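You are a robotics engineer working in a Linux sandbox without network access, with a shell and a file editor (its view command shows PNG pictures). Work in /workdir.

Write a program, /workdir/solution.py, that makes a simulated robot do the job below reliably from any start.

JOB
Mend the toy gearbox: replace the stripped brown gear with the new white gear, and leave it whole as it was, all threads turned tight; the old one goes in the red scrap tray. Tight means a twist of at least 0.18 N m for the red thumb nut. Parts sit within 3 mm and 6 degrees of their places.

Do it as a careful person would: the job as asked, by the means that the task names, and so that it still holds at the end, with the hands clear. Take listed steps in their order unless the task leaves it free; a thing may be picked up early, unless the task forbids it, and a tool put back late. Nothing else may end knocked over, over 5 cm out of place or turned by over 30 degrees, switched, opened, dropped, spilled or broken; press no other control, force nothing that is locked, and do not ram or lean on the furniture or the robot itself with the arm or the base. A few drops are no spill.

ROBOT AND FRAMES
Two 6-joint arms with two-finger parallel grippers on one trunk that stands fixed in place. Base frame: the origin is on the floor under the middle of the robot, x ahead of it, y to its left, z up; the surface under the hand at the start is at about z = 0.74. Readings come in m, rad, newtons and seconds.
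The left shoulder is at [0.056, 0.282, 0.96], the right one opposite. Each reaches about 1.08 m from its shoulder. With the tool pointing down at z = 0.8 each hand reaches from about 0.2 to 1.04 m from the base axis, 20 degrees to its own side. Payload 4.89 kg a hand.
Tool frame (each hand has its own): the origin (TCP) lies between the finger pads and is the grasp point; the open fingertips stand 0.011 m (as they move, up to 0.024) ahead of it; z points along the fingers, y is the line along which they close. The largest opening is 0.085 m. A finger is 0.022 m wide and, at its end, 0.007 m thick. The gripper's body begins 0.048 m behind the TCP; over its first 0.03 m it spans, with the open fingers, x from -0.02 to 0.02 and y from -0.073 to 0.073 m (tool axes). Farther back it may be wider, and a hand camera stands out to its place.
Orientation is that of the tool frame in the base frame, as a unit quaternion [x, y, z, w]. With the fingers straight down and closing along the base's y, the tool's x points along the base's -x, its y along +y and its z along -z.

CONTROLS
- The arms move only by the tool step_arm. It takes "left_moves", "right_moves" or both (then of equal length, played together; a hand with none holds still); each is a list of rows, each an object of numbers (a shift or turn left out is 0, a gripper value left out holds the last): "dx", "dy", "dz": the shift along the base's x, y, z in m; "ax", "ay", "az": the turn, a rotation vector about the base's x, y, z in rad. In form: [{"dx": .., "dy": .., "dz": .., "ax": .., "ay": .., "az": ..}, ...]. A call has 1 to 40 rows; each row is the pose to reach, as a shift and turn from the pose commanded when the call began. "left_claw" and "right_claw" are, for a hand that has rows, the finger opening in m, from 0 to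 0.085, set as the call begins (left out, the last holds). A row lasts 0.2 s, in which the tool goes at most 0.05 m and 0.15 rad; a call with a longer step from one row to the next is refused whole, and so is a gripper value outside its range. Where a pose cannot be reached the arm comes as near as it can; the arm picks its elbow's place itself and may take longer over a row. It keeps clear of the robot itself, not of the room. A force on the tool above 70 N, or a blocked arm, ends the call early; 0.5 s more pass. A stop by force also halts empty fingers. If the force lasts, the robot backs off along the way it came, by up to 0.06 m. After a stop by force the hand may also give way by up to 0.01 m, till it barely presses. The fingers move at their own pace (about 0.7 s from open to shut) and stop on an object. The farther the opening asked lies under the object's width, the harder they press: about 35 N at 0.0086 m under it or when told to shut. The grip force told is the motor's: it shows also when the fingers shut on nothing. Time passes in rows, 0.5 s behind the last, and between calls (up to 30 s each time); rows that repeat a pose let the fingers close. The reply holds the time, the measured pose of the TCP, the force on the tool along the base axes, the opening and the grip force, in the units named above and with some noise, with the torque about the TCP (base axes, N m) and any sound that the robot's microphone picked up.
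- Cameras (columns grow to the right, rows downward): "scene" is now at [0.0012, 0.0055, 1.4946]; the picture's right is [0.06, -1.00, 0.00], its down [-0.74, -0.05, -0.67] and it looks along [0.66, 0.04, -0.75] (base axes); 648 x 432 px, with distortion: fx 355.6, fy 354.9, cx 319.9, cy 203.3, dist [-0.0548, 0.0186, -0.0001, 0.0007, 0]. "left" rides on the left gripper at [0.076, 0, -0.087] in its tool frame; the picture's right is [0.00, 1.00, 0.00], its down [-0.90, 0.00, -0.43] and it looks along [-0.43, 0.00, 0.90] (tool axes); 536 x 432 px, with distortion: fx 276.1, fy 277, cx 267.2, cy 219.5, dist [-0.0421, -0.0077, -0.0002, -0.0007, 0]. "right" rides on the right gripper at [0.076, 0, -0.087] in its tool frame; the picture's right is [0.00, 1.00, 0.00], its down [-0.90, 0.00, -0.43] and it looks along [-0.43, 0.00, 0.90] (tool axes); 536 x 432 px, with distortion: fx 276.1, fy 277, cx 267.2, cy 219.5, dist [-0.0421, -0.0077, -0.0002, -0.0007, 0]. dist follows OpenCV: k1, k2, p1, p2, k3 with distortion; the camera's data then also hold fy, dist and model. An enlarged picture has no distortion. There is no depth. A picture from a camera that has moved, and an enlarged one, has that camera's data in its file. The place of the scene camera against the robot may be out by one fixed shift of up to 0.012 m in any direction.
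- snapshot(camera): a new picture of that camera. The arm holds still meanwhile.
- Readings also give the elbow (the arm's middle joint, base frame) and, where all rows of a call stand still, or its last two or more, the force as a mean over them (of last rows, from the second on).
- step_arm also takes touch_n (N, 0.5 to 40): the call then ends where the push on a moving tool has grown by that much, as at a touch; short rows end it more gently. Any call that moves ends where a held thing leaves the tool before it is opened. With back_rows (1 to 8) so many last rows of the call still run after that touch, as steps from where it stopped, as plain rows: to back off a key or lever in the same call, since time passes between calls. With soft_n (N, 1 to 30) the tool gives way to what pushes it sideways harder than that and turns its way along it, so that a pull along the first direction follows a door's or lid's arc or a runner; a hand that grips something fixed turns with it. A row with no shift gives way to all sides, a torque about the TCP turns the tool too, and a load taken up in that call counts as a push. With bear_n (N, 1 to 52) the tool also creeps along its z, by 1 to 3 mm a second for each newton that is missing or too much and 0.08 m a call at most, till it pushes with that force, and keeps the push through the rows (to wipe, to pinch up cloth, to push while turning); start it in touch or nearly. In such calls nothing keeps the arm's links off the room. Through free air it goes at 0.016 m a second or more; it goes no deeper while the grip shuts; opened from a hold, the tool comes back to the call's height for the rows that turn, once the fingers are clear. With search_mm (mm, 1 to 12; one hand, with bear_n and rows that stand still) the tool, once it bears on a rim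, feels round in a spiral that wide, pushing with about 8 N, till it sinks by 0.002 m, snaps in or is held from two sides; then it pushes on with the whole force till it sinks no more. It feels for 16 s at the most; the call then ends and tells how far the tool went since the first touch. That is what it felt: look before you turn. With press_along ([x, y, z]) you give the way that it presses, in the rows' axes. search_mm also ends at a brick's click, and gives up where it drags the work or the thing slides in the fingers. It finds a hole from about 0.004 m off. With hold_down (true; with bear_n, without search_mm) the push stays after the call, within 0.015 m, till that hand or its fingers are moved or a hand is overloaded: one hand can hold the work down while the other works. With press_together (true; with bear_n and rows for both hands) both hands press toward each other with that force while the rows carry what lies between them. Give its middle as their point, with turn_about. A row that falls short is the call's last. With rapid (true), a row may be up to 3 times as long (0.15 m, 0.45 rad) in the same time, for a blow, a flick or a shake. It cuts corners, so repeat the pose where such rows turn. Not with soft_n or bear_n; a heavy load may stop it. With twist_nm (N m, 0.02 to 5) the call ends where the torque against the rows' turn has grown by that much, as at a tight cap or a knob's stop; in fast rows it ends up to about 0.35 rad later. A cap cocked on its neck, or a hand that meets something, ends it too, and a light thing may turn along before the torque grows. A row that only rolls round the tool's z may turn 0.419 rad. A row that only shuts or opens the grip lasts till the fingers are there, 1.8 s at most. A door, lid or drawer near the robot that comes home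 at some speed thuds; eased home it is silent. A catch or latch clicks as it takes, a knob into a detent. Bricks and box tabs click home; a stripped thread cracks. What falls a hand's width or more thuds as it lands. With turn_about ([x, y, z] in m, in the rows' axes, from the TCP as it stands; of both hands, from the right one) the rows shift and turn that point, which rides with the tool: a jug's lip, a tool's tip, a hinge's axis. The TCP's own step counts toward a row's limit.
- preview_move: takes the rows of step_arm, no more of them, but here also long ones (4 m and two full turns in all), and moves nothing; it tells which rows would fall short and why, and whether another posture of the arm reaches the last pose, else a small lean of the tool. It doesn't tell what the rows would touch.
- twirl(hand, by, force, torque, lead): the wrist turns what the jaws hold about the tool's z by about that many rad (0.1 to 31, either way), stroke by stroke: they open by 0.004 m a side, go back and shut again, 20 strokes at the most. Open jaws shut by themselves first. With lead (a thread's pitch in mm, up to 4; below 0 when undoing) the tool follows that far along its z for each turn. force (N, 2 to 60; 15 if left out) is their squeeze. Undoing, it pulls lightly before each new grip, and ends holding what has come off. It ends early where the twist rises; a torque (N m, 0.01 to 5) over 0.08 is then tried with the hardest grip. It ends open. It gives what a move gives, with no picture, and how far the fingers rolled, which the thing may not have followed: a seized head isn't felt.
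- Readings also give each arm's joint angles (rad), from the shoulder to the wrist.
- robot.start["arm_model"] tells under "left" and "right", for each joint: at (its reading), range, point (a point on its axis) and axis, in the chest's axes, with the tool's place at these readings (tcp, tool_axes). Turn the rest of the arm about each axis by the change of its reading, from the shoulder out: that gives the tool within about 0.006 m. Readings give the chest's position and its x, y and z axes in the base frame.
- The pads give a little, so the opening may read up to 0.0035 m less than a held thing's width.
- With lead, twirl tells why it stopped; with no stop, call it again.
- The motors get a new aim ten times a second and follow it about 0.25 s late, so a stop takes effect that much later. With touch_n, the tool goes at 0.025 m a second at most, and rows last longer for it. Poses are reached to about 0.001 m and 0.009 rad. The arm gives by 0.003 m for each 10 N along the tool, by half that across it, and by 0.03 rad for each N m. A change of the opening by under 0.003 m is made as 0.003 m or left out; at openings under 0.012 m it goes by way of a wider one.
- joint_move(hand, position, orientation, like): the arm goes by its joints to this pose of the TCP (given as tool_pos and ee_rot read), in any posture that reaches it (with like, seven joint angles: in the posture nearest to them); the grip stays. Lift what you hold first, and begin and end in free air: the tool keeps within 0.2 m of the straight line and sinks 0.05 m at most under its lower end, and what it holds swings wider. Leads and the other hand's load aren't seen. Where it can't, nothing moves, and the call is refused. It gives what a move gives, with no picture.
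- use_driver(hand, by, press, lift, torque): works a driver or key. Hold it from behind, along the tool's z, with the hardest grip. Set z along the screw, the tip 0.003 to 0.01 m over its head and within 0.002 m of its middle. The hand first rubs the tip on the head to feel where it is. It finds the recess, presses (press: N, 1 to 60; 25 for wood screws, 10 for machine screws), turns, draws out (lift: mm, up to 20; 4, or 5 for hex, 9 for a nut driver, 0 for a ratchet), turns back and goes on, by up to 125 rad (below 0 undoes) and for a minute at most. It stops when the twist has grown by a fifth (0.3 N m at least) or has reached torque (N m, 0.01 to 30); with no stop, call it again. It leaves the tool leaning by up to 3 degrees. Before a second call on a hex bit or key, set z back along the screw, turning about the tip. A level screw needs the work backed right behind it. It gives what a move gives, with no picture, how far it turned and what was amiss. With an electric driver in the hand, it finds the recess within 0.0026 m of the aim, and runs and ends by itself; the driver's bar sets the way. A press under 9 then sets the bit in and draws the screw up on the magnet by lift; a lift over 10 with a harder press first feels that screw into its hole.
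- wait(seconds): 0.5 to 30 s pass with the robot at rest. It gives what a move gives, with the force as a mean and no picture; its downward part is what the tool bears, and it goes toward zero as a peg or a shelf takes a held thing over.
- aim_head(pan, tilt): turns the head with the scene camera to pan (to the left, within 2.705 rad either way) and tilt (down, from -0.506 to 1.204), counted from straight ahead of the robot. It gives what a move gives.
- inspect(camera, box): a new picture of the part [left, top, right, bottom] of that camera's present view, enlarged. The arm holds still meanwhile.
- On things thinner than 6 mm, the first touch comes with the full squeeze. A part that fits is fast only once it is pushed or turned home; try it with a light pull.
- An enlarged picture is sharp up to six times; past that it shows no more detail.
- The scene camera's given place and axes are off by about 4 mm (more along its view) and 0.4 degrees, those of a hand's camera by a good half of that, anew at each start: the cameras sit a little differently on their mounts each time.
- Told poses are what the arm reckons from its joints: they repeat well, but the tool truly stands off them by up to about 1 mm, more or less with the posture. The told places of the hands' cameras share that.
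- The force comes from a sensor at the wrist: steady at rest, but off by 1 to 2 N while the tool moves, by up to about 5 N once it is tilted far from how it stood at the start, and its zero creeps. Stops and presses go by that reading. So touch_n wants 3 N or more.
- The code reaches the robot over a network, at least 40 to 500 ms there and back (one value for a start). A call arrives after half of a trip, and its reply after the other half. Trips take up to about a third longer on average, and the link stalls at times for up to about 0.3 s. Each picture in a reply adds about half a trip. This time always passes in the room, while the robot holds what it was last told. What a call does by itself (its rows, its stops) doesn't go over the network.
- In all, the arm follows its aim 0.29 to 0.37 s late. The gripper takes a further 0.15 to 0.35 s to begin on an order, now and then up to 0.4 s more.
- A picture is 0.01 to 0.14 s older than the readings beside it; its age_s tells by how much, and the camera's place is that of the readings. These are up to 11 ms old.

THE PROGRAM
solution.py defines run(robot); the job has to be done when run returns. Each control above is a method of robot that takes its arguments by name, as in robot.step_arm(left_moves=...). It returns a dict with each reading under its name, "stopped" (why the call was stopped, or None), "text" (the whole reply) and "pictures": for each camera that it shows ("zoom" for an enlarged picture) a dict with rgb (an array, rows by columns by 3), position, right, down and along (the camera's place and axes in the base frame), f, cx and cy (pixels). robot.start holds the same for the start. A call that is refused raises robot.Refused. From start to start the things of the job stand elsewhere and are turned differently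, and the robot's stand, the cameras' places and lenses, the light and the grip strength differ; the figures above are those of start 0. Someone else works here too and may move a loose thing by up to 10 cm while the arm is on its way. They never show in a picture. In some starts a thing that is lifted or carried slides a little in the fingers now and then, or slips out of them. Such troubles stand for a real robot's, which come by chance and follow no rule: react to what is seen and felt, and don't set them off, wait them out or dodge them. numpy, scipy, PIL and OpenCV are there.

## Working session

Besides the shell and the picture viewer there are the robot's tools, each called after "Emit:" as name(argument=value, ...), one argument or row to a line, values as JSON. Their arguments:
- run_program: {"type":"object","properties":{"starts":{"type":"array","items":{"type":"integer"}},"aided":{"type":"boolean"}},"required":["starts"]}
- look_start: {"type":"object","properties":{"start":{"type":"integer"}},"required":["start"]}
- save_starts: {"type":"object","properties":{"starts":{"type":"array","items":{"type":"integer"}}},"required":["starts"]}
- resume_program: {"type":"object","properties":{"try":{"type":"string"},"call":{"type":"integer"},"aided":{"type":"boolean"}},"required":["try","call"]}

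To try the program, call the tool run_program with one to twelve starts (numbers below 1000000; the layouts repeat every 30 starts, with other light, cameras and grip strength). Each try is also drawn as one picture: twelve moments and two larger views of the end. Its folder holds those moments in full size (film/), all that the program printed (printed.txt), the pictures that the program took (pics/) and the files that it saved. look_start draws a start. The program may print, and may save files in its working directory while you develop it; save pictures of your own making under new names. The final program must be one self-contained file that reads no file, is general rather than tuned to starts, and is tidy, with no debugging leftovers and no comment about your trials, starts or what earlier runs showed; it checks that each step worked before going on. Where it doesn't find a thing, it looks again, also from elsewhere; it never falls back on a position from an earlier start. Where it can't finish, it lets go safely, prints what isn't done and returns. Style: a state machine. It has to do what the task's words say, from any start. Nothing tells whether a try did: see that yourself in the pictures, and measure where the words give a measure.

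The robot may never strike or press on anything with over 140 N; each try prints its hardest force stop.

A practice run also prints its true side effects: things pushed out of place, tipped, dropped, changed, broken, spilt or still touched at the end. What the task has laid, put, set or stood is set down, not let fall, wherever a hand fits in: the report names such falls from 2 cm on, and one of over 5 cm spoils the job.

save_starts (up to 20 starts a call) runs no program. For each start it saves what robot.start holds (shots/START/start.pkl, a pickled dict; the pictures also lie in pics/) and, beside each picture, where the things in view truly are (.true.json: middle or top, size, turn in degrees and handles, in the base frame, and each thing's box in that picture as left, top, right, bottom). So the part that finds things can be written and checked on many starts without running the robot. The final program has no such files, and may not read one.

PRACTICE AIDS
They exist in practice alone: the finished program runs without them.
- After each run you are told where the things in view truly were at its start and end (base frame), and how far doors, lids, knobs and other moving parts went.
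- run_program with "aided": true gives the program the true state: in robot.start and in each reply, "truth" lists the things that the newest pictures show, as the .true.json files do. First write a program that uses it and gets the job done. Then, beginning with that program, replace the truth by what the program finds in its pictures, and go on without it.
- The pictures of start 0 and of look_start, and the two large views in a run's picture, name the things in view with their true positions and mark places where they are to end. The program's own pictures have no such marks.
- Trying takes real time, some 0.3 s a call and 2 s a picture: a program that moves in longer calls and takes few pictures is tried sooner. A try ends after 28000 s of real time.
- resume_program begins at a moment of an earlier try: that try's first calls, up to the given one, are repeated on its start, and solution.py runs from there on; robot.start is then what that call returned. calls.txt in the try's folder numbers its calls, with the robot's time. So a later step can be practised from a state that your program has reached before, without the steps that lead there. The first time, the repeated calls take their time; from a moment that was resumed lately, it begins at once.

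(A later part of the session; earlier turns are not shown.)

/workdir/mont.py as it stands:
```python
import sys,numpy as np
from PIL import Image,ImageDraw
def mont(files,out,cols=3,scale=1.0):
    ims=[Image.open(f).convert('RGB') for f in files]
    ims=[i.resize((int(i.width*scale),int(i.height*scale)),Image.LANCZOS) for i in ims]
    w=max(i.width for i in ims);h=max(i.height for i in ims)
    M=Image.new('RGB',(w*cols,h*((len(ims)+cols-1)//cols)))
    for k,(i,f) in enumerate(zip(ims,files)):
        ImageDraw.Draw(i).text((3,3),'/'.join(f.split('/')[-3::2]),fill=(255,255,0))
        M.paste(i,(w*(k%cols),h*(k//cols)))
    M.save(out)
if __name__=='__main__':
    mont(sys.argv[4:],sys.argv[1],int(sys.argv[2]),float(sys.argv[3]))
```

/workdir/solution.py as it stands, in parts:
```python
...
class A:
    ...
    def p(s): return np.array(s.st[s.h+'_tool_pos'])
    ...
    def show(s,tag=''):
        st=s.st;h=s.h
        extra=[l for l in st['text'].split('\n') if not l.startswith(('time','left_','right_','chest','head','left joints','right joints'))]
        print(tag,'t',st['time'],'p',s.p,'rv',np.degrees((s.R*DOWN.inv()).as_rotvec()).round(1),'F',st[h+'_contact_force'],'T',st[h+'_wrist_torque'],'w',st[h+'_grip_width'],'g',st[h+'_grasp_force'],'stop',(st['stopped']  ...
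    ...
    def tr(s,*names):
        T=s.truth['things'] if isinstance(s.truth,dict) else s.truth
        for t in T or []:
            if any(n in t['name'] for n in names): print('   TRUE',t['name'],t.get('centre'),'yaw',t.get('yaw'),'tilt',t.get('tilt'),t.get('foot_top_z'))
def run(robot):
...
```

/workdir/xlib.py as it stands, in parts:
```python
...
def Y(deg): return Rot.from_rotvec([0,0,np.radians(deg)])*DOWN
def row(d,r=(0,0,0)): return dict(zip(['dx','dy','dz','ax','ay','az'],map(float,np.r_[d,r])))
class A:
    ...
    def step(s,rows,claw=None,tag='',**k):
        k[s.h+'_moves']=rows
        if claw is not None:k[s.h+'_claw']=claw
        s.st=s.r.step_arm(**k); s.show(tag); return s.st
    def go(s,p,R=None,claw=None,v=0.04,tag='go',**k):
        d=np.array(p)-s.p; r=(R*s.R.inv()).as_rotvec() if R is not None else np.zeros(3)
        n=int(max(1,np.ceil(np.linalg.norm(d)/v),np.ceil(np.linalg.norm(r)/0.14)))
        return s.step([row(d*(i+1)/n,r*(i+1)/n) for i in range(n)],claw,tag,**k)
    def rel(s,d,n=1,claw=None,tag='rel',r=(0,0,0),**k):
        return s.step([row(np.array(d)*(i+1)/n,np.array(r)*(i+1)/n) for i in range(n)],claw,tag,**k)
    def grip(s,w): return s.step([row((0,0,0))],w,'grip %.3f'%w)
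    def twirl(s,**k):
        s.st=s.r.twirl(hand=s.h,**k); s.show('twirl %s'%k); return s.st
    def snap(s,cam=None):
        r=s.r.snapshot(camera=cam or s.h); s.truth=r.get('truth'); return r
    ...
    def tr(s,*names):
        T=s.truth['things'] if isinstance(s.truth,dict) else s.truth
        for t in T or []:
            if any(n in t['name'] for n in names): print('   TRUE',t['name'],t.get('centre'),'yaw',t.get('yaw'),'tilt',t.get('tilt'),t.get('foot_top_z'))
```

```bash
cd /workdir; cat runs/011_start0/printed.txt | grep -v handset | cut -c1-150 | head -42
```

```text
grip 0.030 t 403.2 p [0.7222 0.0191 0.7987] rv [ 0.1 -0.1 89.8] F [-0.3, 0.1, 1.1] T [-0.02, -0.04, 0.0] w 0.0299 g 0.0 stop  []
rel t 404.9 p [0.7221 0.0193 0.8683] rv [ 0.1 -0.1 89.8] F [0.0, -0.5, 1.1] T [0.06, -0.02, -0.02] w 0.0299 g 0.0 stop  []
go t 406.6 p [ 0.6119 -0.1082  0.8601] rv [ 0.3 -0.4 89.8] F [0.0, -0.1, 0.9] T [0.03, 0.01, -0.01] w 0.036 g 0.0 stop  []
go t 407.7 p [ 0.612  -0.1083  0.8103] rv [ 0.1 -0.1 89.8] F [0.0, 0.0, 1.0] T [0.0, -0.01, -0.01] w 0.036 g 0.1 stop  []
go t 409.2 p [ 0.6116 -0.108   0.7682] rv [ 0.3 -0.3 89.8] F [-0.3, 0.6, 1.1] T [-0.09, -0.04, 0.0] w 0.036 g 0.0 stop  []
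rel t 410.1 p [ 0.6116 -0.108   0.765 ] rv [ 0.3 -0.3 89.8] F [0.4, -0.5, 1.3] T [0.07, 0.04, 0.0] w 0.036 g 0.1 stop  []
grip 0.014 t 412.1 p [ 0.6115 -0.108   0.765 ] rv [ 0.3 -0.3 89.8] F [0.2, -0.3, 1.0] T [0.06, 0.01, 0.01] w 0.0219 g 27.0 stop  []
rel t 413.4 p [ 0.6125 -0.1078  0.8556] rv [ 0.1 -0.1 89.8] F [-0.4, 0.1, 0.0] T [-0.01, -0.08, -0.02] w 0.0219 g 27.1 stop  []
go t 415.1 p [0.7221 0.0194 0.8545] rv [ 0.1 -0.1 89.8] F [-0.2, -0.2, 0.3] T [0.01, -0.05, 0.0] w 0.0219 g 27.1 stop  []
go t 416.0 p [0.721  0.0188 0.8406] rv [ 0.1 -0.3 89.8] F [0.3, 1.0, 0.7] T [-0.15, 0.04, 0.0] w 0.0219 g 27.7 stop  []
rel t 416.9 p [0.7213 0.0191 0.8373] rv [ 0.1 -0.1 89.8] F [-0.3, 0.9, 0.4] T [-0.13, -0.04, 0.0] w 0.0219 g 27.9 stop  []
   TRUE gearbox case [0.722, 0.019, 0.776] yaw -90.0 tilt 0 [0.746, 0.807]
   TRUE clear bridge [0.721, 0.019, 0.817] yaw -90.0 tilt 0 [0.812, 0.822]
rel t 420.2 p [0.7216 0.0192 0.8112] rv [ 0.1 -0.1 89.8] F [-0.3, 0.1, 1.3] T [-0.03, -0.06, 0.0] w 0.0219 g 27.0 stop stopped in row 11 (left hand): 
   TRUE gearbox case [0.722, 0.019, 0.776] yaw -90.0 tilt 0 [0.746, 0.807]
   TRUE clear bridge [0.722, 0.019, 0.791] yaw -90.0 tilt 0 [0.786, 0.796]
grip 0.036 t 421.7 p [0.7216 0.0192 0.8111] rv [ 0.1 -0.1 89.8] F [-0.3, 0.0, 1.3] T [0.0, -0.04, -0.01] w 0.0364 g 0.1 stop  []
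rel t 423.0 p [0.7214 0.019  0.8605] rv [ 0.1 -0.1 89.8] F [0.2, 0.1, 0.2] T [-0.02, 0.02, -0.02] w 0.0364 g 0.1 stop  []
go t 424.7 p [ 0.6532 -0.1373  0.8604] rv [ 0.3 -0.3 89.8] F [0.0, -0.2, 0.8] T [0.03, 0.0, -0.01] w 0.0405 g 0.0 stop  []
go t 426.0 p [ 0.6533 -0.1376  0.7689] rv [ 0.3 -0.3 89.8] F [-0.1, -0.3, 0.5] T [0.02, -0.01, 0.0] w 0.0405 g 0.1 stop  []
rel t 426.9 p [ 0.653  -0.1367  0.7662] rv [ 0.1 -0.1 89.8] F [0.2, 0.2, 1.0] T [-0.03, 0.01, 0.01] w 0.0405 g 0.0 stop  []
grip 0.018 t 428.5 p [ 0.6529 -0.1367  0.7662] rv [ 0.1 -0.1 89.8] F [0.1, 0.3, 0.8] T [-0.05, 0.01, 0.01] w 0.026 g 26.8 stop  []
rel t 429.8 p [ 0.6528 -0.1364  0.8561] rv [ 0.1 -0.1 89.8] F [0.2, -0.1, 1.0] T [0.01, 0.02, -0.02] w 0.026 g 28.0 stop  []
go t 431.5 p [0.7224 0.0191 0.8555] rv [ 0.1 -0.1 89.8] F [-0.3, -0.5, 0.6] T [0.07, -0.06, -0.01] w 0.026 g 27.2 stop  []
go t 432.4 p [0.7216 0.0179 0.8399] rv [ 0.1 -0.1 89.8] F [-0.1, 0.2, 0.8] T [-0.04, -0.02, 0.0] w 0.026 g 27.9 stop  []
rel t 433.3 p [0.7217 0.0183 0.8364] rv [ 0.1 -0.1 89.8] F [-0.2, -0.1, 1.2] T [0.01, -0.04, 0.0] w 0.026 g 26.9 stop  []
   TRUE gearbox case [0.722, 0.019, 0.776] yaw -90.0 tilt 0 [0.746, 0.807]
   TRUE red thumb nut [0.722, 0.018, 0.817] yaw 93.0 tilt 0 [0.81, 0.824]
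rel t 435.2 p [0.7218 0.0187 0.8317] rv [ 0.4 -0.4 89.8] F [0.9, 1.0, -1.2] T [-0.02, 0.12, -0.02] w 0.026 g 27.7 stop stopped in row 5 (left hand): t
   TRUE gearbox case [0.722, 0.019, 0.78] yaw -90.0 tilt 1 [0.748, 0.813]
   TRUE red thumb nut [0.722, 0.018, 0.813] yaw 93.0 tilt 1 [0.805, 0.82]
twirl {'by': 18, 'force': 15, 'lead': 1.0, 'torque': 0.25} t 469.0 p [0.7224 0.0202 0.8288] rv [0.  0.1 9.8] F [0.2, 0.5, 0.6] T [-0.06, 0.01, 0.0] w 
   TRUE gearbox case [0.748, 0.0, 0.779] yaw 141.0 tilt 6 [0.746, 0.812]
   TRUE red thumb nut [0.75, 0.002, 0.811] yaw 22.0 tilt 6 [0.802, 0.819]
time: 469.0
left_tool_pos: [0.7224, 0.0202, 0.8288]
left_ee_rot: [-0.085, 0.996, 0.0, -0.001]
left_contact_force: [0.2, 0.5, 0.6]
left_mean force: [0.08, 0.44, 0.64]
left_wrist_torque: [-0.06, 0.01, 0.0]
left_grip_width: 0.0
left_grasp_force: 28.4
```

```bash
cd /workdir; tail -12 runs/011_start0/calls.txt; python3 mont.py my/a.png 4 0.8 $(ls runs/011_start0/pics/*.png | tail -7)
```

```text
191 426.0 s step_arm
192 426.9 s step_arm
193 428.5 s step_arm
194 429.8 s step_arm
195 431.5 s step_arm
196 432.4 s step_arm
197 433.3 s step_arm
198 433.4 s inspect
199 435.2 s step_arm
200 435.4 s inspect
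201 469.0 s twirl
202 469.1 s inspect
```

View /workdir/my/a.png

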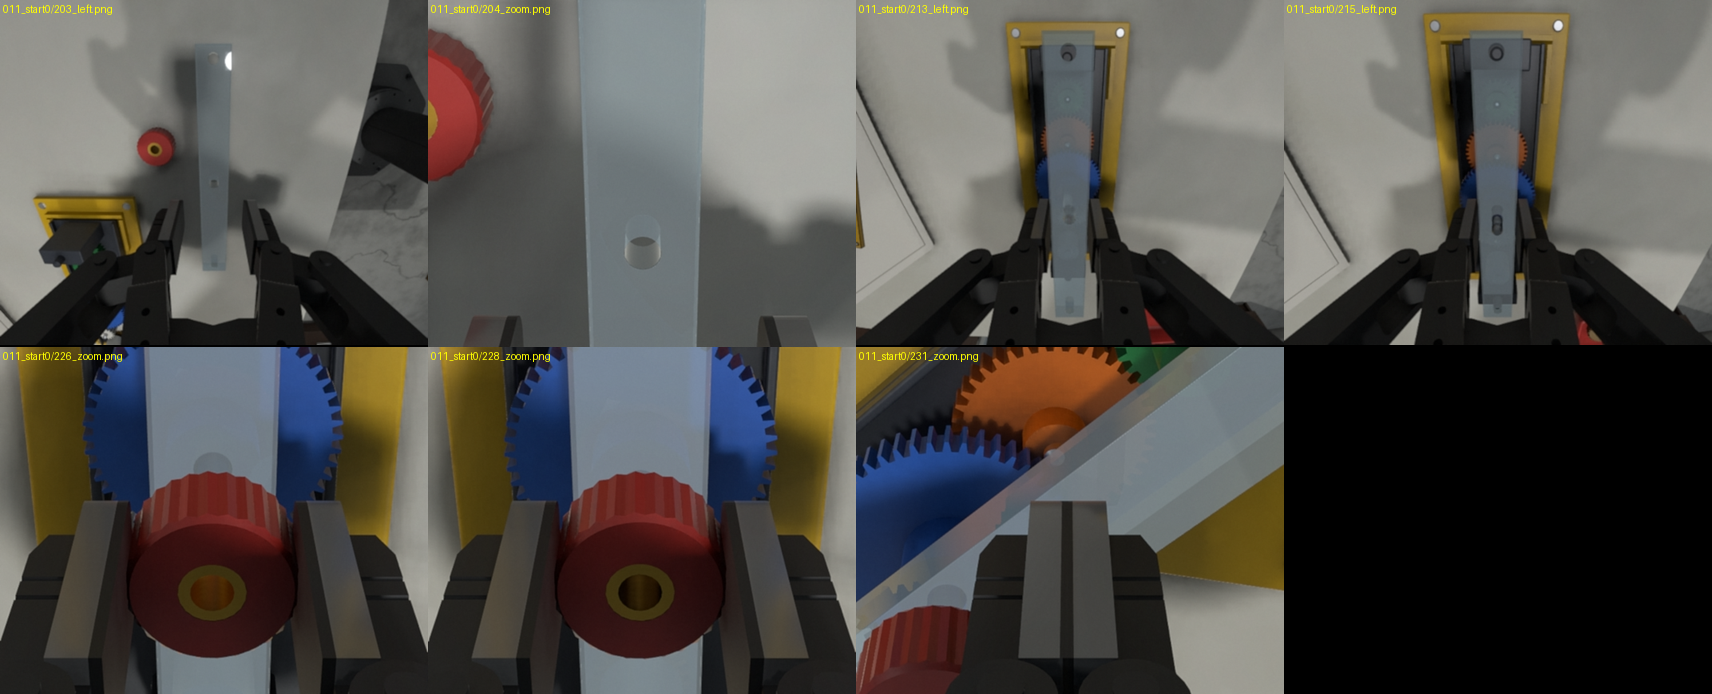

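```bash
cd /workdir; cat > x8.py <<'E'
def run(robot):
    a=A(robot,'left'); a.st=robot.wait(seconds=0.5)
    for i in range(3):
        a.rel([0,0,-0.006],4,touch_n=8)
        a.snap(); a.tr('nut','case')
    for i in range(8):
        st=a.twirl(by=9,force=15,lead=1.0,torque=0.25)
        a.snap(); a.tr('nut','case')
        if st['stopped']: break
    print(st['text'])
E
cat xlib.py x8.py > solution.py
```

```text
(no output)
```

Emit:
resume_program(
  try="runs/011_start0",
  call=200,
  aided=true,
)

```text
start 0: the program ran to its end; ended at 608 s after 17 calls; force stops 0; side effects: none; picture: runs/012_start0/film.png
truly, at the start (base frame, m): gearbox case middle [0.722, 0.02, 0.776], turned -90.0 degrees; new white gear middle [0.615, 0.086, 0.751], turned 137.0 degrees; orange gear middle [0.722, -0.009, 0.759], turned -90.0 degrees; green gear middle [0.722, -0.042, 0.762], turned -90.0 degrees; blue gear middle [0.722, 0.02, 0.768], turned -90.0 degrees; clear bridge middle [0.722, 0.02, 0.791], turned -90.0 degrees; red thumb nut middle [0.722, 0.02, 0.803], turned -90.0 degrees; stripped brown gear middle [0.722, 0.053, 0.763], turned -90.0 degrees; scrap tray top [0.59, 0.222, 0.744], turned -88.0 degrees; red lamp lens middle [0.587, -0.355, 0.747], turned -90.0 degrees; red scrap tray middle [0.59, 0.222, 0.752], turned -88.0 degrees; green power button middle [0.587, -0.41, 0.752], turned -90.0 degrees; circuit board middle [0.702, -0.345, 0.748], turned 0.0 degrees
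truly, at the end (base frame, m): gearbox case middle [0.722, 0.02, 0.776], turned -90.0 degrees; new white gear middle [0.721, 0.053, 0.763], turned 137.0 degrees; orange gear middle [0.722, -0.009, 0.759], turned -90.0 degrees; green gear middle [0.722, -0.042, 0.762], turned -90.0 degrees; blue gear middle [0.722, 0.019, 0.768], turned -88.0 degrees; clear bridge middle [0.722, 0.02, 0.791], turned -90.0 degrees; red thumb nut middle [0.722, 0.02, 0.803], turned 77.0 degrees; stripped brown gear middle [0.591, 0.221, 0.755], turned -90.0 degrees; scrap tray top [0.59, 0.222, 0.744], turned -88.0 degrees; red scrap tray middle [0.59, 0.222, 0.752], turned -88.0 degrees; gearbox leaflet middle [0.996, -0.08, 0.873], turned -82.0 degrees; circuit board middle [0.702, -0.345, 0.748], turned 0.0 degrees; nine-volt battery middle [0.597, -0.67, 0.748], turned -90.0 degrees; red lamp lens middle [0.587, -0.355, 0.747], turned -90.0 degrees; handset case middle [0.597, -0.53, 0.748], turned -90.0 degrees; green power button middle [0.587, -0.41, 0.752], turned -90.0 degrees
0.02, 0.776] yaw -90.0 tilt 0 [0.746, 0.807]
   TRUE red thumb nut [0.722, 0.02, 0.806] yaw 142.0 tilt 0 [0.799, 0.813]
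   TRUE handset case [0.597, -0.53, 0.748] yaw -90.0 tilt 0 [0.74, 0.756]
twirl {'by': 9, 'force': 15, 'lead': 1.0, 'torque': 0.25} t 552.4 p [0.722  0.0193 0.825 ] rv [  0.2  -0.7 -17.2] F [0.1, 0.8, 0.6] T [-0.12, 0.0, -0.02] w 0.0388 g 0.0 stop  ['fingers rolled: 9.006', 'strokes: 5']
   TRUE gearbox case [0.721, 0.019, 0.776] yaw -90.0 tilt 0 [0.746, 0.807]
   TRUE red thumb nut [0.721, 0.019, 0.805] yaw -13.0 tilt 0 [0.798, 0.812]
   TRUE handset case [0.597, -0.53, 0.748] yaw -90.0 tilt 0 [0.74, 0.756]
twirl {'by': 9, 'force': 15, 'lead': 1.0, 'torque': 0.25} t 583.2 p [0.7214 0.02   0.8246] rv [   0.7   -0.3 -173. ] F [0.2, 0.6, 0.9] T [-0.09, 0.01, -0.02] w 0.0388 g 0.0 stop  ['fingers rolled: 9.006', 'strokes: 4']
   TRUE gearbox case [0.722, 0.02, 0.776] yaw -90.0 tilt 0 [0.746, 0.807]
   TRUE red thumb nut [0.722, 0.02, 0.803] yaw -169.0 tilt 0 [0.796, 0.81]
   TRUE handset case [0.597, -0.53, 0.748] yaw -90.0 tilt 0 [0.74, 0.756]
twirl {'by': 9, 'force': 15, 'lead': 1.0, 'torque': 0.25} t 607.8 p [0.7211 0.0198 0.8251] rv [  0.6  -0.6 -57.1] F [0.0, 0.1, 0.5] T [-0.02, -0.01, -0.02] w 0.0393 g 0.1 stop the twist at the wrist rose to the torque asked for ['fingers rolled: 1.85', 'strokes: 3']
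   TRUE gearbox case [0.722, 0.02, 0.776] yaw -90.0 tilt 0 [0.746, 0.807]
   TRUE red thumb nut [0.722, 0.02, 0.803] yaw 77.0 tilt 0 [0.796, 0.81]
   TRUE handset case [0.597, -0.53, 0.748] yaw -90.0 tilt 0 [0.74, 0.756]
time: 607.8
left_tool_pos: [0.7211, 0.0198, 0.8251]
left_ee_rot: [0.478, 0.878, 0.005, 0.005]
left_contact_force: [0.0, 0.1, 0.5]
left_mean force: [0.12, 0.17, 0.66]
left_wrist_torque: [-0.02, -0.01, -0.02]
left_grip_width: 0.0393
left_grasp_force: 0.1
left_joint angles: [0.374, 0.824, 0.0, 1.232, 2.066, 1.581, -0.623]
left_elbow: [0.348, 0.3, 1.2491]
right_tool_pos: [0.35, -0.6502, 1.0499]
right_ee_rot: [0.001, 1.0, 0.0, 0.0]
right_contact_force: [-0.2, -0.7, -0.9]
right_mean force: [-0.27, -0.11, -0.76]
right_wrist_torque: [0.1, -0.04, -0.01]
right_grip_width: 0.0852
right_grasp_force: 0.1
right_joint angles: [-1.04, -0.337, 0.0, 2.084, 1.747, 1.571, -1.04]
right_elbow: [-0.0049, -0.295, 1.3611]
chest position: [0.0001, 0.0001, 0.9601]
chest axes: [[1.0, 0.0, 0.0], [0.0, 1.0, 0.0], [0.0, 0.0, 1.0]]
head pan, tilt: [0.063, 0.843]
fingers rolled: 1.85
strokes: 3
stopped: the twist at the wrist rose to the torque asked for
```

```bash
cd /workdir; cat runs/012_start0/printed.txt | grep -v handset | cut -c1-300 | head -28
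```

```text
rel t 438.1 p [0.7221 0.0199 0.8281] rv [ 0.3 -0.3 89.8] F [-1.0, 4.6, 2.9] T [-0.02, 0.09, -0.03] w 0.026 g 27.5 stop  []
   TRUE gearbox case [0.722, 0.019, 0.776] yaw -90.0 tilt 0 [0.746, 0.807]
   TRUE red thumb nut [0.722, 0.019, 0.809] yaw 93.0 tilt 0 [0.802, 0.816]
rel t 439.8 p [0.7222 0.0199 0.8281] rv [ 0.3 -0.3 89.8] F [-0.4, 3.4, 1.0] T [-0.04, 0.04, -0.01] w 0.026 g 27.0 stop stopped in row 4 (left hand): the force on the tool changed by as much as was asked; the commanded pose now lies on the row's line, as far along as th []
   TRUE gearbox case [0.722, 0.019, 0.776] yaw -90.0 tilt 0 [0.746, 0.807]
   TRUE red thumb nut [0.722, 0.019, 0.809] yaw 93.0 tilt 0 [0.802, 0.816]
rel t 441.4 p [0.7222 0.0199 0.8281] rv [ 0.3 -0.3 89.8] F [-0.5, 3.6, 1.8] T [-0.02, 0.06, -0.02] w 0.026 g 27.3 stop stopped in row 4 (left hand): the force on the tool changed by as much as was asked; the commanded pose now lies on the row's line, as far along as th []
   TRUE gearbox case [0.722, 0.019, 0.776] yaw -90.0 tilt 0 [0.746, 0.807]
   TRUE red thumb nut [0.722, 0.019, 0.809] yaw 93.0 tilt 0 [0.802, 0.816]
twirl {'by': 9, 'force': 15, 'lead': 1.0, 'torque': 0.25} t 472.3 p [0.7223 0.0194 0.8267] rv [  0.   -0.1 -65.6] F [0.0, 0.3, 0.6] T [-0.03, -0.01, -0.01] w 0.0388 g 0.1 stop  ['fingers rolled: 9.006', 'strokes: 4']
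   TRUE gearbox case [0.722, 0.019, 0.776] yaw -90.0 tilt 0 [0.746, 0.807]
   TRUE red thumb nut [0.722, 0.019, 0.808] yaw -62.0 tilt 0 [0.801, 0.815]
twirl {'by': 9, 'force': 15, 'lead': 1.0, 'torque': 0.25} t 512.0 p [0.7225 0.0194 0.8256] rv [  0.1  -0.8 -41.3] F [0.2, 0.6, 0.4] T [-0.08, 0.03, -0.01] w 0.0388 g 0.0 stop  ['fingers rolled: 9.006', 'strokes: 5']
   TRUE gearbox case [0.722, 0.02, 0.776] yaw -90.0 tilt 0 [0.746, 0.807]
   TRUE red thumb nut [0.722, 0.02, 0.806] yaw 142.0 tilt 0 [0.799, 0.813]
twirl {'by': 9, 'force': 15, 'lead': 1.0, 'torque': 0.25} t 552.4 p [0.722  0.0193 0.825 ] rv [  0.2  -0.7 -17.2] F [0.1, 0.8, 0.6] T [-0.12, 0.0, -0.02] w 0.0388 g 0.0 stop  ['fingers rolled: 9.006', 'strokes: 5']
   TRUE gearbox case [0.721, 0.019, 0.776] yaw -90.0 tilt 0 [0.746, 0.807]
   TRUE red thumb nut [0.721, 0.019, 0.805] yaw -13.0 tilt 0 [0.798, 0.812]
twirl {'by': 9, 'force': 15, 'lead': 1.0, 'torque': 0.25} t 583.2 p [0.7214 0.02   0.8246] rv [   0.7   -0.3 -173. ] F [0.2, 0.6, 0.9] T [-0.09, 0.01, -0.02] w 0.0388 g 0.0 stop  ['fingers rolled: 9.006', 'strokes: 4']
   TRUE gearbox case [0.722, 0.02, 0.776] yaw -90.0 tilt 0 [0.746, 0.807]
   TRUE red thumb nut [0.722, 0.02, 0.803] yaw -169.0 tilt 0 [0.796, 0.81]
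twirl {'by': 9, 'force': 15, 'lead': 1.0, 'torque': 0.25} t 607.8 p [0.7211 0.0198 0.8251] rv [  0.6  -0.6 -57.1] F [0.0, 0.1, 0.5] T [-0.02, -0.01, -0.02] w 0.0393 g 0.1 stop the twist at the wrist rose to the torque asked for ['fingers rolled: 1.85', 'strokes: 3']
   TRUE gearbox case [0.722, 0.02, 0.776] yaw -90.0 tilt 0 [0.746, 0.807]
   TRUE red thumb nut [0.722, 0.02, 0.803] yaw 77.0 tilt 0 [0.796, 0.81]
time: 607.8
left_tool_pos: [0.7211, 0.0198, 0.8251]
left_ee_rot: [0.478, 0.878, 0.005, 0.005]
left_contact_force: [0.0, 0.1, 0.5]
```

```bash
cd /workdir; tail -1 runs/012_start0/calls.txt; cat > x9.py <<'E'
def run(robot):
    a=A(robot,'left'); a.st=robot.wait(seconds=0.5)
    a.go([0.722,0.02,0.825],Y(0))
    a.rel([0,0,-0.003])
    a.grip(0.0)
    a.snap(); a.tr('nut','case')
    for i in range(14):
        a.step([row((0,0,0),(0,0,-0.04))]*4)
        a.snap(); a.tr('nut')
    a.grip(0.04)
    for t in (0.3,0.4,0.6,0.9):
        st=a.twirl(by=2,force=15,lead=1.0,torque=t)
        a.snap(); a.tr('nut','case')
E
cat xlib.py x9.py > solution.py
```

```text
217 607.9 s snapshot
```

Emit:
resume_program(
  try="runs/012_start0",
  call=217,
  aided=true,
)

```text
start 0: the program ran to its end; ended at 698 s after 42 calls; force stops 0; side effects: none; picture: runs/013_start0/film.png
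truly, at the start (base frame, m): gearbox case middle [0.722, 0.02, 0.776], turned -90.0 degrees; new white gear middle [0.615, 0.086, 0.751], turned 137.0 degrees; orange gear middle [0.722, -0.009, 0.759], turned -90.0 degrees; green gear middle [0.722, -0.042, 0.762], turned -90.0 degrees; blue gear middle [0.722, 0.02, 0.768], turned -90.0 degrees; clear bridge middle [0.722, 0.02, 0.791], turned -90.0 degrees; red thumb nut middle [0.722, 0.02, 0.803], turned -90.0 degrees; stripped brown gear middle [0.722, 0.053, 0.763], turned -90.0 degrees; scrap tray top [0.59, 0.222, 0.744], turned -88.0 degrees; red lamp lens middle [0.587, -0.355, 0.747], turned -90.0 degrees; red scrap tray middle [0.59, 0.222, 0.752], turned -88.0 degrees; green power button middle [0.587, -0.41, 0.752], turned -90.0 degrees; circuit board middle [0.702, -0.345, 0.748], turned 0.0 degrees
truly, at the end (base frame, m): gearbox case middle [0.722, 0.02, 0.776], turned -90.0 degrees; new white gear middle [0.722, 0.054, 0.763], turned 136.0 degrees; orange gear middle [0.722, -0.008, 0.759], turned -90.0 degrees; green gear middle [0.722, -0.041, 0.762], turned -90.0 degrees; blue gear middle [0.722, 0.02, 0.768], turned -88.0 degrees; clear bridge middle [0.722, 0.021, 0.791], turned -90.0 degrees; red thumb nut middle [0.722, 0.02, 0.803], turned 62.0 degrees; stripped brown gear middle [0.591, 0.221, 0.755], turned -90.0 degrees; scrap tray top [0.59, 0.222, 0.744], turned -88.0 degrees; red scrap tray middle [0.59, 0.222, 0.752], turned -88.0 degrees; gearbox leaflet middle [0.996, -0.08, 0.873], turned -82.0 degrees; circuit board middle [0.702, -0.345, 0.748], turned 0.0 degrees; nine-volt battery middle [0.597, -0.67, 0.748], turned -90.0 degrees; red lamp lens middle [0.587, -0.355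, 0.747], turned -90.0 degrees; handset case middle [0.597, -0.53, 0.748], turned -90.0 degrees; green power button middle [0.587, -0.41, 0.752], turned -90.0 degrees
2, 0.6] T [-0.2, -0.1, 0.21] w 0.026 g 35.0 stop  []
   TRUE red thumb nut [0.722, 0.02, 0.803] yaw 64.0 tilt 0 [0.796, 0.81]
 t 635.8 p [0.7223 0.0204 0.8217] rv [  0.    0.2 -29. ] F [-0.2, 1.0, 1.3] T [-0.04, -0.04, 0.26] w 0.026 g 34.9 stop  []
   TRUE red thumb nut [0.722, 0.02, 0.803] yaw 64.0 tilt 0 [0.796, 0.81]
 t 637.5 p [0.7223 0.0204 0.8217] rv [  0.    0.2 -31.4] F [0.0, 0.6, 0.6] T [-0.24, 0.05, 0.16] w 0.026 g 34.8 stop  []
   TRUE red thumb nut [0.722, 0.02, 0.803] yaw 64.0 tilt 0 [0.796, 0.81]
grip 0.040 t 639.0 p [0.7223 0.0205 0.8227] rv [  0.    0.2 -31.9] F [0.3, 1.0, 0.8] T [-0.14, 0.03, -0.01] w 0.0396 g 0.1 stop  []
twirl {'by': 2, 'force': 15, 'lead': 1.0, 'torque': 0.3} t 652.0 p [0.7223 0.0203 0.8217] rv [  0.    0.1 -42.7] F [0.1, 1.1, 0.1] T [-0.16, 0.01, -0.01] w 0.0393 g 0.1 stop the twist at the wrist rose to the torque asked for ['fingers rolled: 0.0', 'strokes: 2']
   TRUE gearbox case [0.722, 0.02, 0.776] yaw -90.0 tilt 0 [0.746, 0.807]
   TRUE red thumb nut [0.722, 0.02, 0.803] yaw 64.0 tilt 0 [0.796, 0.81]
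   TRUE handset case [0.597, -0.53, 0.748] yaw -90.0 tilt 0 [0.74, 0.756]
twirl {'by': 2, 'force': 15, 'lead': 1.0, 'torque': 0.4} t 664.6 p [0.7223 0.0203 0.8217] rv [  0.    0.1 -46.7] F [0.4, 0.9, 0.7] T [-0.13, 0.06, -0.01] w 0.0384 g 0.1 stop the twist at the wrist rose to the torque asked for ['fingers rolled: 0.017', 'strokes: 2']
   TRUE gearbox case [0.722, 0.02, 0.776] yaw -90.0 tilt 0 [0.746, 0.807]
   TRUE red thumb nut [0.722, 0.02, 0.803] yaw 64.0 tilt 0 [0.796, 0.81]
   TRUE handset case [0.597, -0.53, 0.748] yaw -90.0 tilt 0 [0.74, 0.756]
twirl {'by': 2, 'force': 15, 'lead': 1.0, 'torque': 0.6} t 674.2 p [0.722  0.0206 0.8216] rv [   0.     0.3 -161.1] F [0.0, 1.0, 0.7] T [-0.15, -0.02, 0.01] w 0.0384 g 0.2 stop  ['fingers rolled: 2.007', 'strokes: 2']
   TRUE gearbox case [0.722, 0.02, 0.776] yaw -90.0 tilt 0 [0.746, 0.807]
   TRUE red thumb nut [0.722, 0.02, 0.803] yaw 63.0 tilt 0 [0.796, 0.81]
   TRUE handset case [0.597, -0.53, 0.748] yaw -90.0 tilt 0 [0.74, 0.756]
twirl {'by': 2, 'force': 15, 'lead': 1.0, 'torque': 0.9} t 697.8 p [0.7215 0.0205 0.8216] rv [   0.     0.  -154.8] F [-0.3, 0.9, 1.1] T [-0.13, -0.05, -0.03] w 0.0388 g 0.2 stop  ['fingers rolled: 2.007', 'strokes: 2']
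   TRUE gearbox case [0.722, 0.02, 0.776] yaw -90.0 tilt 0 [0.746, 0.807]
   TRUE red thumb nut [0.722, 0.02, 0.803] yaw 62.0 tilt 0 [0.796, 0.81]
   TRUE handset case [0.597, -0.53, 0.748] yaw -90.0 tilt 0 [0.74, 0.756]
```

```bash
cd /workdir; cat runs/013_start0/printed.txt | grep -v handset | cut -c1-300 | sed 's/F \[[^]]*\]//; s/p \[[^]]*\]//; s/TRUE red thumb nut/NUT/'
```

```text
go t 611.4  rv [ 0.1 -0.1  0.5]  T [-0.22, 0.04, 0.0] w 0.0393 g 0.1 stop  []
rel t 612.4  rv [ 0.  -0.2  0.2]  T [-0.09, -0.04, -0.01] w 0.0393 g 0.0 stop  []
grip 0.000 t 613.7  rv [ 0.  -0.2  0.2]  T [-0.05, -0.01, 0.0] w 0.0252 g 34.7 stop  []
   TRUE gearbox case [0.722, 0.02, 0.776] yaw -90.0 tilt 0 [0.746, 0.807]
   NUT [0.722, 0.02, 0.803] yaw 77.0 tilt 0 [0.796, 0.81]
 t 615.4  rv [ 0.  -0.2 -1.5]  T [-0.21, -0.07, 0.28] w 0.0252 g 35.3 stop  []
   NUT [0.722, 0.02, 0.803] yaw 76.0 tilt 0 [0.796, 0.81]
 t 617.1  rv [ 0.  -0.2 -3.7]  T [-0.14, 0.06, 0.28] w 0.0252 g 34.5 stop  []
   NUT [0.722, 0.02, 0.803] yaw 74.0 tilt 0 [0.796, 0.81]
 t 618.8  rv [ 0.  -0.2 -6. ]  T [-0.09, -0.06, 0.27] w 0.0252 g 34.8 stop  []
   NUT [0.722, 0.02, 0.803] yaw 71.0 tilt 0 [0.796, 0.81]
 t 620.5  rv [ 0.  -0.2 -8.1]  T [-0.16, 0.03, 0.28] w 0.0252 g 34.8 stop  []
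   NUT [0.722, 0.02, 0.803] yaw 70.0 tilt 0 [0.796, 0.81]
 t 622.2  rv [  0.   -0.2 -10.8]  T [-0.31, 0.03, 0.39] w 0.0252 g 35.1 stop  []
   NUT [0.722, 0.02, 0.803] yaw 68.0 tilt 0 [0.796, 0.81]
 t 623.9  rv [  0.1  -0.2 -12.9]  T [-0.27, 0.05, 0.37] w 0.0257 g 34.9 stop  []
   NUT [0.722, 0.02, 0.803] yaw 66.0 tilt 0 [0.796, 0.81]
 t 625.6  rv [  0.1  -0.2 -15.3]  T [-0.38, 0.02, 0.36] w 0.0257 g 34.8 stop  []
   NUT [0.722, 0.02, 0.803] yaw 65.0 tilt 0 [0.796, 0.81]
 t 627.3  rv [  0.1  -0.2 -17.4]  T [-0.2, 0.03, 0.4] w 0.0257 g 34.4 stop  []
   NUT [0.722, 0.02, 0.803] yaw 65.0 tilt 0 [0.796, 0.81]
 t 629.0  rv [  0.    0.1 -19.8]  T [-0.17, -0.11, 0.37] w 0.0257 g 34.3 stop  []
   NUT [0.722, 0.02, 0.803] yaw 65.0 tilt 0 [0.796, 0.81]
 t 630.7  rv [  0.    0.1 -22. ]  T [0.1, -0.03, 0.24] w 0.026 g 34.3 stop  []
   NUT [0.722, 0.02, 0.803] yaw 64.0 tilt 0 [0.796, 0.81]
 t 632.4  rv [  0.    0.1 -24.5]  T [-0.15, -0.01, 0.27] w 0.026 g 34.6 stop  []
   NUT [0.722, 0.02, 0.803] yaw 64.0 tilt 0 [0.796, 0.81]
 t 634.1  rv [  0.    0.1 -26.7]  T [-0.2, -0.1, 0.21] w 0.026 g 35.0 stop  []
   NUT [0.722, 0.02, 0.803] yaw 64.0 tilt 0 [0.796, 0.81]
 t 635.8  rv [  0.    0.2 -29. ]  T [-0.04, -0.04, 0.26] w 0.026 g 34.9 stop  []
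   NUT [0.722, 0.02, 0.803] yaw 64.0 tilt 0 [0.796, 0.81]
 t 637.5  rv [  0.    0.2 -31.4]  T [-0.24, 0.05, 0.16] w 0.026 g 34.8 stop  []
   NUT [0.722, 0.02, 0.803] yaw 64.0 tilt 0 [0.796, 0.81]
grip 0.040 t 639.0  rv [  0.    0.2 -31.9]  T [-0.14, 0.03, -0.01] w 0.0396 g 0.1 stop  []
twirl {'by': 2, 'force': 15, 'lead': 1.0, 'torque': 0.3} t 652.0  rv [  0.    0.1 -42.7]  T [-0.16, 0.01, -0.01] w 0.0393 g 0.1 stop the twist at the wrist rose to the torque asked for ['fingers rolled: 0.0', 'strokes: 2']
   TRUE gearbox case [0.722, 0.02, 0.776] yaw -90.0 tilt 0 [0.746, 0.807]
   NUT [0.722, 0.02, 0.803] yaw 64.0 tilt 0 [0.796, 0.81]
twirl {'by': 2, 'force': 15, 'lead': 1.0, 'torque': 0.4} t 664.6  rv [  0.    0.1 -46.7]  T [-0.13, 0.06, -0.01] w 0.0384 g 0.1 stop the twist at the wrist rose to the torque asked for ['fingers rolled: 0.017', 'strokes: 2']
   TRUE gearbox case [0.722, 0.02, 0.776] yaw -90.0 tilt 0 [0.746, 0.807]
   NUT [0.722, 0.02, 0.803] yaw 64.0 tilt 0 [0.796, 0.81]
twirl {'by': 2, 'force': 15, 'lead': 1.0, 'torque': 0.6} t 674.2  rv [   0.     0.3 -161.1]  T [-0.15, -0.02, 0.01] w 0.0384 g 0.2 stop  ['fingers rolled: 2.007', 'strokes: 2']
   TRUE gearbox case [0.722, 0.02, 0.776] yaw -90.0 tilt 0 [0.746, 0.807]
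   NUT [0.722, 0.02, 0.803] yaw 63.0 tilt 0 [0.796, 0.81]
twirl {'by': 2, 'force': 15, 'lead': 1.0, 'torque': 0.9} t 697.8  rv [   0.     0.  -154.8]  T [-0.13, -0.05, -0.03] w 0.0388 g 0.2 stop  ['fingers rolled: 2.007', 'strokes: 2']
   TRUE gearbox case [0.722, 0.02, 0.776] yaw -90.0 tilt 0 [0.746, 0.807]
   NUT [0.722, 0.02, 0.803] yaw 62.0 tilt 0 [0.796, 0.81]
```

```bash
cd /workdir; cat > aided.py <<'E'
import numpy as np, json
from scipy.spatial.transform import Rotation as Rot
from scipy import ndimage
np.set_printoptions(precision=4,suppress=True,linewidth=160)
DOWN=Rot.from_quat([0,1,0,0]); PI=np.pi
LOG=open('log.txt','w')
def log(*a): print(*a,file=LOG,flush=True)
def pose(p,yaw=0.,lean=(0,0)): return np.array([p[0],p[1],p[2],yaw,lean[0],lean[1]],float)
def rot(q): return Rot.from_rotvec([q[4],q[5],0])*Rot.from_rotvec([0,0,q[3]])*DOWN
def up(q,dz): return q+np.array([0,0,dz,0,0,0])
class Fail(Exception): pass
class Arm:
    def __init__(s,robot,side,st):
        s.robot=robot;s.side=side;s.st=st;s.sg=1 if side=='left' else -1;s.aim=s.now()
    def get(s,k): return s.st[s.side+'_'+k]
    def now(s):
        R=Rot.from_quat(s.get('ee_rot'));z=R.apply([0,0,1]);ax=np.cross([0,0,-1],z);n=np.linalg.norm(ax)
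        lean=ax*(np.arctan2(n,-z[2])/n if n>1e-9 else 0)
        yaw=(Rot.from_rotvec(-lean)*R*DOWN.inv()).as_rotvec()[2]
        j=s.get('joint angles');ref=s.sg*(j[6]-j[0])
        return pose(s.get('tool_pos'),ref+(yaw-ref+PI)%(2*PI)-PI,lean)
    def slack(s,q):
        z=rot(q).apply([0,0,1]);w=q[:3]-0.242*z-[0.06,0.42*s.sg,0.96]
        r=np.hypot(*w[:2]);a=np.arctan2(w[1],w[0])+s.sg*np.arcsin(min(1,0.134/r))
        u=np.array([np.cos(a),np.sin(a),0]);n=np.array([-u[1],u[0],0]);e=np.cross(z,n);e/=np.linalg.norm(e)
        w=w-0.1*e
        return 0.8173-np.hypot(w@u,w[2])
    def play(s,qs,claw=None,**o):
        while qs:
            part,qs=qs[:40],qs[40:]
            R0=rot(s.aim).inv()
            rows=[dict(zip(['dx','dy','dz','ax','ay','az'],map(float,np.r_[q[:3]-s.aim[:3],(rot(q)*R0).as_rotvec()]))) for q in part]
            k=dict(o);k[s.side+'_moves']=rows
            if claw is not None:k[s.side+'_claw']=claw;claw=None
            s.st=s.robot.step_arm(**k)
            extra=[l for l in s.st['text'].split('\n') if not l.startswith(('time','left_','right_','chest','head','left joints','right joints','stopped in row'))]
            log('   t',s.st['time'],'aim',part[-1][:4],'err',((s.now()-part[-1])*[1e3,1e3,1e3,57.3,57.3,57.3]).round(1),'F',s.get('contact_force'),'w',s.get('grip_width'),s.get('grasp_force'),(s.st['stopped'] or '')[:90],extra or '')
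            if s.st['stopped']:
                a=s.aim;d=part[-1]-a;L=d[:3]@d[:3]
                s.aim=a+d*np.clip((s.now()-a)[:3]@d[:3]/L,0,1) if 'touch_n' in o and L>0 else s.now()
                return False
            s.aim=part[-1]
        return True
    def move(s,*way,claw=None,exact=False,pace=0.04):
        qs=[];a=s.aim;way=list(way)
        end=way[-1]
        if exact: way[-1]=up(end,0.003)
        for b in way:
            d=b-a;n=int(np.ceil(1.57*max(np.linalg.norm(d[:3])/pace,(abs(d[3])+np.linalg.norm(d[4:]))/0.14)))
            qs+=[a+d*(1-np.cos(PI*(i+1)/n))/2 for i in range(n)];a=b
        if exact or not qs: qs.append(end)
        ok=s.play(qs,claw)
        if not ok or np.linalg.norm((s.now()-end)[:3])>0.004: raise Fail('move')
    def sink(s,z,force):
        d=s.aim[2]-z;n=max(1,int(d/0.0026))
        return not s.play([up(s.aim,-d*(i+1)/n) for i in range(n)],touch_n=force)
    def grip(s,w): s.play([s.aim],w); return s.get('grip_width')
    def twirl(s,**k):
        s.st=s.robot.twirl(hand=s.side,**k);s.aim=s.now()
        log('   twirl',k,s.st['time'],s.aim,s.st['stopped'],s.st.get('fingers rolled'),s.get('grip_width'),s.get('grasp_force'))
        return s.st['stopped']
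    def within(s,q,m=0.004):
        q=q.copy();b=np.array([0.06,0.42*s.sg]);u=(q[:2]-b)/np.linalg.norm(q[:2]-b)
        while s.slack(q)<m:q[:2]-=u*0.004
        return q
    def leaned(s,q,m=0.01):
        q=q.copy();b=np.array([0.06,0.42*s.sg]);u=(q[:2]-b)/np.linalg.norm(q[:2]-b)
        if s.slack(up(q,.06))>=m: return q
        q[3]=np.arctan2(u[1],u[0])
        for t in np.arange(0,0.8,0.02):
            q[4:]=t*np.array([u[1],-u[0]])
            if s.slack(up(q,.06))>=m:break
        return q
def run(robot):
    T={};meta=[]
    def learn(r):
        for t in r.get('truth') or []:T[t['name']]=t
    def C(n): return np.array(T[n]['centre'])
    learn(robot.start)
    g=C('gearbox case')
    side='right' if np.hypot(g[0]-.06,g[1]+.0335+.42)<np.hypot(g[0]-.06,g[1]-.42)+0.04 else 'left'
    o=Arm(robot,'left' if side=='right' else 'right',robot.start)
    o.move(pose([0.35,0.62*o.sg,1.08]))
    a=Arm(robot,side,o.st);last={}
    def shot(tag,pt=None,size=0.07):
        if pt is None: r=robot.snapshot(camera=side);pic=r['pictures'][side]
        else:
            q=a.now();R=rot(q);cam=q[:3]+R.apply([0.076,0,-0.087]);d=R.inv().apply(np.array(pt)-cam)
            zc=d@[-0.43,0,0.903];u=268+276*d[1]/zc;v=216+276*(d@[-0.903,0,-0.43])/zc;h=max(36,276*size/2/zc)
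            box=[int(max(0,u-h*1.24)),int(max(0,v-h)),int(min(536,u+h*1.24)),int(min(432,v+h))]
            r=robot.inspect(camera=side,box=box);pic=r['pictures']['zoom']
        learn(r)
        meta.append(dict(tag=tag,pic=pic,q=a.now(),w=a.get('grip_width'),truth=dict(T),side=side,st={k:v for k,v in a.st.items() if k.startswith(side)}))
    def inhand(n,tag):
        q=a.now();shot(tag,q[:3]+rot(q).apply([0.004,0,0.02]),0.058) if 'bridge' not in n else shot(tag,q[:3]+rot(q).apply([0.035,0,0.02]),0.15)
        log('HAND',tag,(rot(q).inv().apply(C(n)-q[:3])*1e3).round(1),'tilt',T[n]['tilt'],'yaw',T[n]['yaw'],'w',a.get('grip_width'))
    def state(tag):
        log('STATE',tag,' | '.join('%s %s t%s y%s'%(n.split()[-2],T[n]['centre'],T[n]['tilt'],T[n]['yaw']) for n in ('gearbox case',NUT,BR,BL,BN,WH,TR) if n in T))
    NUT,BR,BL,BN,WH,TR='red thumb nut','clear bridge','blue gear','stripped brown gear','new white gear','red scrap tray'
    Z=0.74;YW=-PI/2;SAFE=0.865
    try:
        a.move(a.within(pose([g[0],g[1],0.93])),claw=0.085);shot('first');state('first')
        for yaw,dx,dy,z in ((0,0,0,.87),(PI/2,0,0,.87),(PI/2,-.05,-.03,.85),(PI/2,0,0,.835),(0,0,0,.835),(0,-.03,-.06,.86),(YW,-.05,0.03,.87),(YW,0,0,.87),(YW,0,0,.835)):
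            a.move(a.within(pose([g[0]+dx,g[1]+dy,z],yaw)),exact=True);shot('cal',[g[0],g[1],.81],0.04)
            if z==.87 and dx==0: shot('calwide')
        for dx,dy,yaw in ((-.03,0.14,0),(-.03,-.14,0),(-.11,0,0)):
            a.move(a.within(pose([g[0]+dx,g[1]+dy,1.0],yaw)));shot('map')
            if dy*(C(WH)[1]-g[1])>0: shot('whitefar',C(WH),0.07)
        state('map')
        xs=np.arange(-.2,.06,.004);ys=np.arange(-.32,.25,.004);X,Yy=np.meshgrid(xs+g[0],ys+g[1],indexing='ij')
        busy=(abs(X-g[0])<.05)&(abs(Yy-g[1])<.115);busy[[0,-1]]=True;busy[:,[0,-1]]=True
        busy|=np.hypot(X-C(WH)[0],Yy-C(WH)[1])<.025
        if TR in T: busy|=np.hypot(X-C(TR)[0],Yy-C(TR)[1])<.062
        spot={}
        for n,half,cl in ((BR,.085,.035),(BL,0,.045),(NUT,0,.04)):
            D=ndimage.distance_transform_edt(~busy)*.004
            D=ndimage.minimum_filter1d(D,2*int(half/.004)+1,axis=1)
            cost=np.hypot(X-g[0]+.05,Yy-g[1]+.02*-a.sg)+10*np.maximum(0,cl-D)+3*np.maximum(0,np.hypot(X-.06,Yy-.42*a.sg)-.86)
            i=np.unravel_index(cost.argmin(),cost.shape);spot[n]=np.array([X[i],Yy[i]])
            busy|=np.hypot(X-X[i],np.maximum(0,abs(Yy-Yy[i])-half))<{BR:.012,BL:.025,NUT:.014}[n]
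        log(spot)
        GR={NUT:(.026,.0025),BR:(.022,.002),BL:(.018,.0225),BN:(.016,.0095),WH:(.016,.0095)};H={NUT:.014,BR:.01,BL:.033,BN:.022,WH:.022}
        def over(xy,z=SAFE,yaw=YW,**k):
            q=a.within(pose([*xy[:2],z],yaw));a.move(a.within(up(a.aim,max(0,SAFE-a.aim[2])),0.002),q,**k)
        def take(n,far=True):
            for tries in range(3):
                if far:
                    over(C(n),.95,claw=.085);shot('find '+n);shot('findz '+n,C(n),.22 if n==BR else .07)
                c=C(n);foot=T[n]['foot_top_z'][0]
                for k in range(2):
                    c=C(n);q=a.leaned(pose([c[0],c[1],foot+GR[n][1]+.0238],YW if c[0]<g[0]+.05 else 0),0.001 if not far else .01)
                    if not far:q=pose(q[:3],YW)
                    q[:3]+=rot(q).apply([0,0,-.02])-[0,0,.02]
                    over(c,yaw=q[3],claw=GR[n][0]+.016) if k==0 else None
                    a.move(up(q,.045),exact=True)
                    shot('close '+n,c,.16 if n==BR else .065);state('close '+n)
                    if np.linalg.norm(C(n)-c)<.003:break
                q[:2]+=C(n)[:2]-c[:2]
                a.move(q,exact=True,pace=.02);w=a.grip(0.0)
                inhand(n,'grip '+n)
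                a.move(up(q,.035 if n in (BL,BN) and not far else .02),pace=.004)
                inhand(n,'lift '+n)
                if abs(w-GR[n][0])<.004:return
                far=True
            raise Fail('take')
        def lay(n,xy,floor=Z):
            q=a.leaned(pose([*xy,floor+GR[n][1]+.0238],YW))
            over(xy,yaw=q[3]);a.move(up(q,.06));inhand(n,'carried '+n)
            if a.get('grip_width')<.01: raise Fail('lost')
            a.move(up(q,.012),exact=True,pace=.02);a.sink(q[2]-.008,3.5);a.grip(GR[n][0]+.016)
            a.move(up(a.aim,.045));shot('laid '+n,C(n),.16 if n==BR else .065);state('laid '+n)
        def seat(n,off,tip,foot):
            over(g+[0,off,0],.86);inhand(n,'over '+n)
            if a.get('grip_width')<.01: raise Fail('lost')
            d=C(n)-a.now()[:3];c=C('gearbox case')+[0,off,0];h=a.now()[2]-T[n]['foot_top_z'][0]
            a.move(pose([*(c-d)[:2],tip+h+.004],YW),exact=True,pace=.02);inhand(n,'above '+n)
            for k in range(6):
                a.sink(foot+h-.004,5+k)
                if a.now()[2]<foot+h+.0012:break
            inhand(n,'seated '+n);state('seated '+n)
        def lookcase(tag,off,z):
            over(g+[0,off,0],.86,claw=.085);a.move(pose([g[0],g[1]+off,.835],YW),exact=True);shot(tag,[g[0],g[1]+off,z],.04);shot(tag+'w',[g[0],g[1],.77],.11)
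        over(g,claw=.04);c=C(NUT);a.move(pose([c[0],c[1],.8222],YW),exact=True)
        for k in range(6):
            if a.twirl(by=-15,force=15,lead=-1.0):break
        inhand(NUT,'off nut');a.move(up(a.aim,.02),pace=.004);inhand(NUT,'lift nut')
        lay(NUT,spot[NUT])
        for n in (BR,BL):
            take(n,False);lay(n,spot[n])
        over(C(TR) if TR in T else g,.95,claw=.085);shot('tray')
        take(BN,False);over(C(TR),.9);shot('tray2');lay(BN,C(TR)[:2],Z+.004)
        for n,off,tip,foot in ((WH,.0335,.777,.752),(BL,0,.807,.752),(BR,0,.807,.786),(NUT,0,.807,.8025)):
            lookcase('post '+n,off,tip);take(n)
            if abs(a.aim[4:]).max()>0:
                q=a.aim.copy();xy=g[:2]+[-.1,-.12];over(xy,yaw=q[3]);a.move(pose([*xy,.79],q[3],q[4:]));a.sink(.76,3.5);a.grip(.032);a.move(up(a.aim,.05));take(n)
            seat(n,off,tip,foot)
            if n!=NUT: a.grip(GR[n][0]+.016);a.move(up(a.aim,.03),pace=.01)
        a.sink(a.aim[2]-.006,8)
        for k in range(4):
            if a.twirl(by=15,force=15,lead=1.0,torque=.26):break
        a.move(up(a.aim,.04));over(g,.9,claw=.085);shot('end');state('end')
    except (Fail,KeyError) as e:
        print('FAIL',repr(e));log('FAIL',repr(e));shot('fail');state('fail')
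    import pickle;pickle.dump(meta,open('meta.pkl','wb'))
E
cp aided.py solution.py
```

```text
(no output)
```

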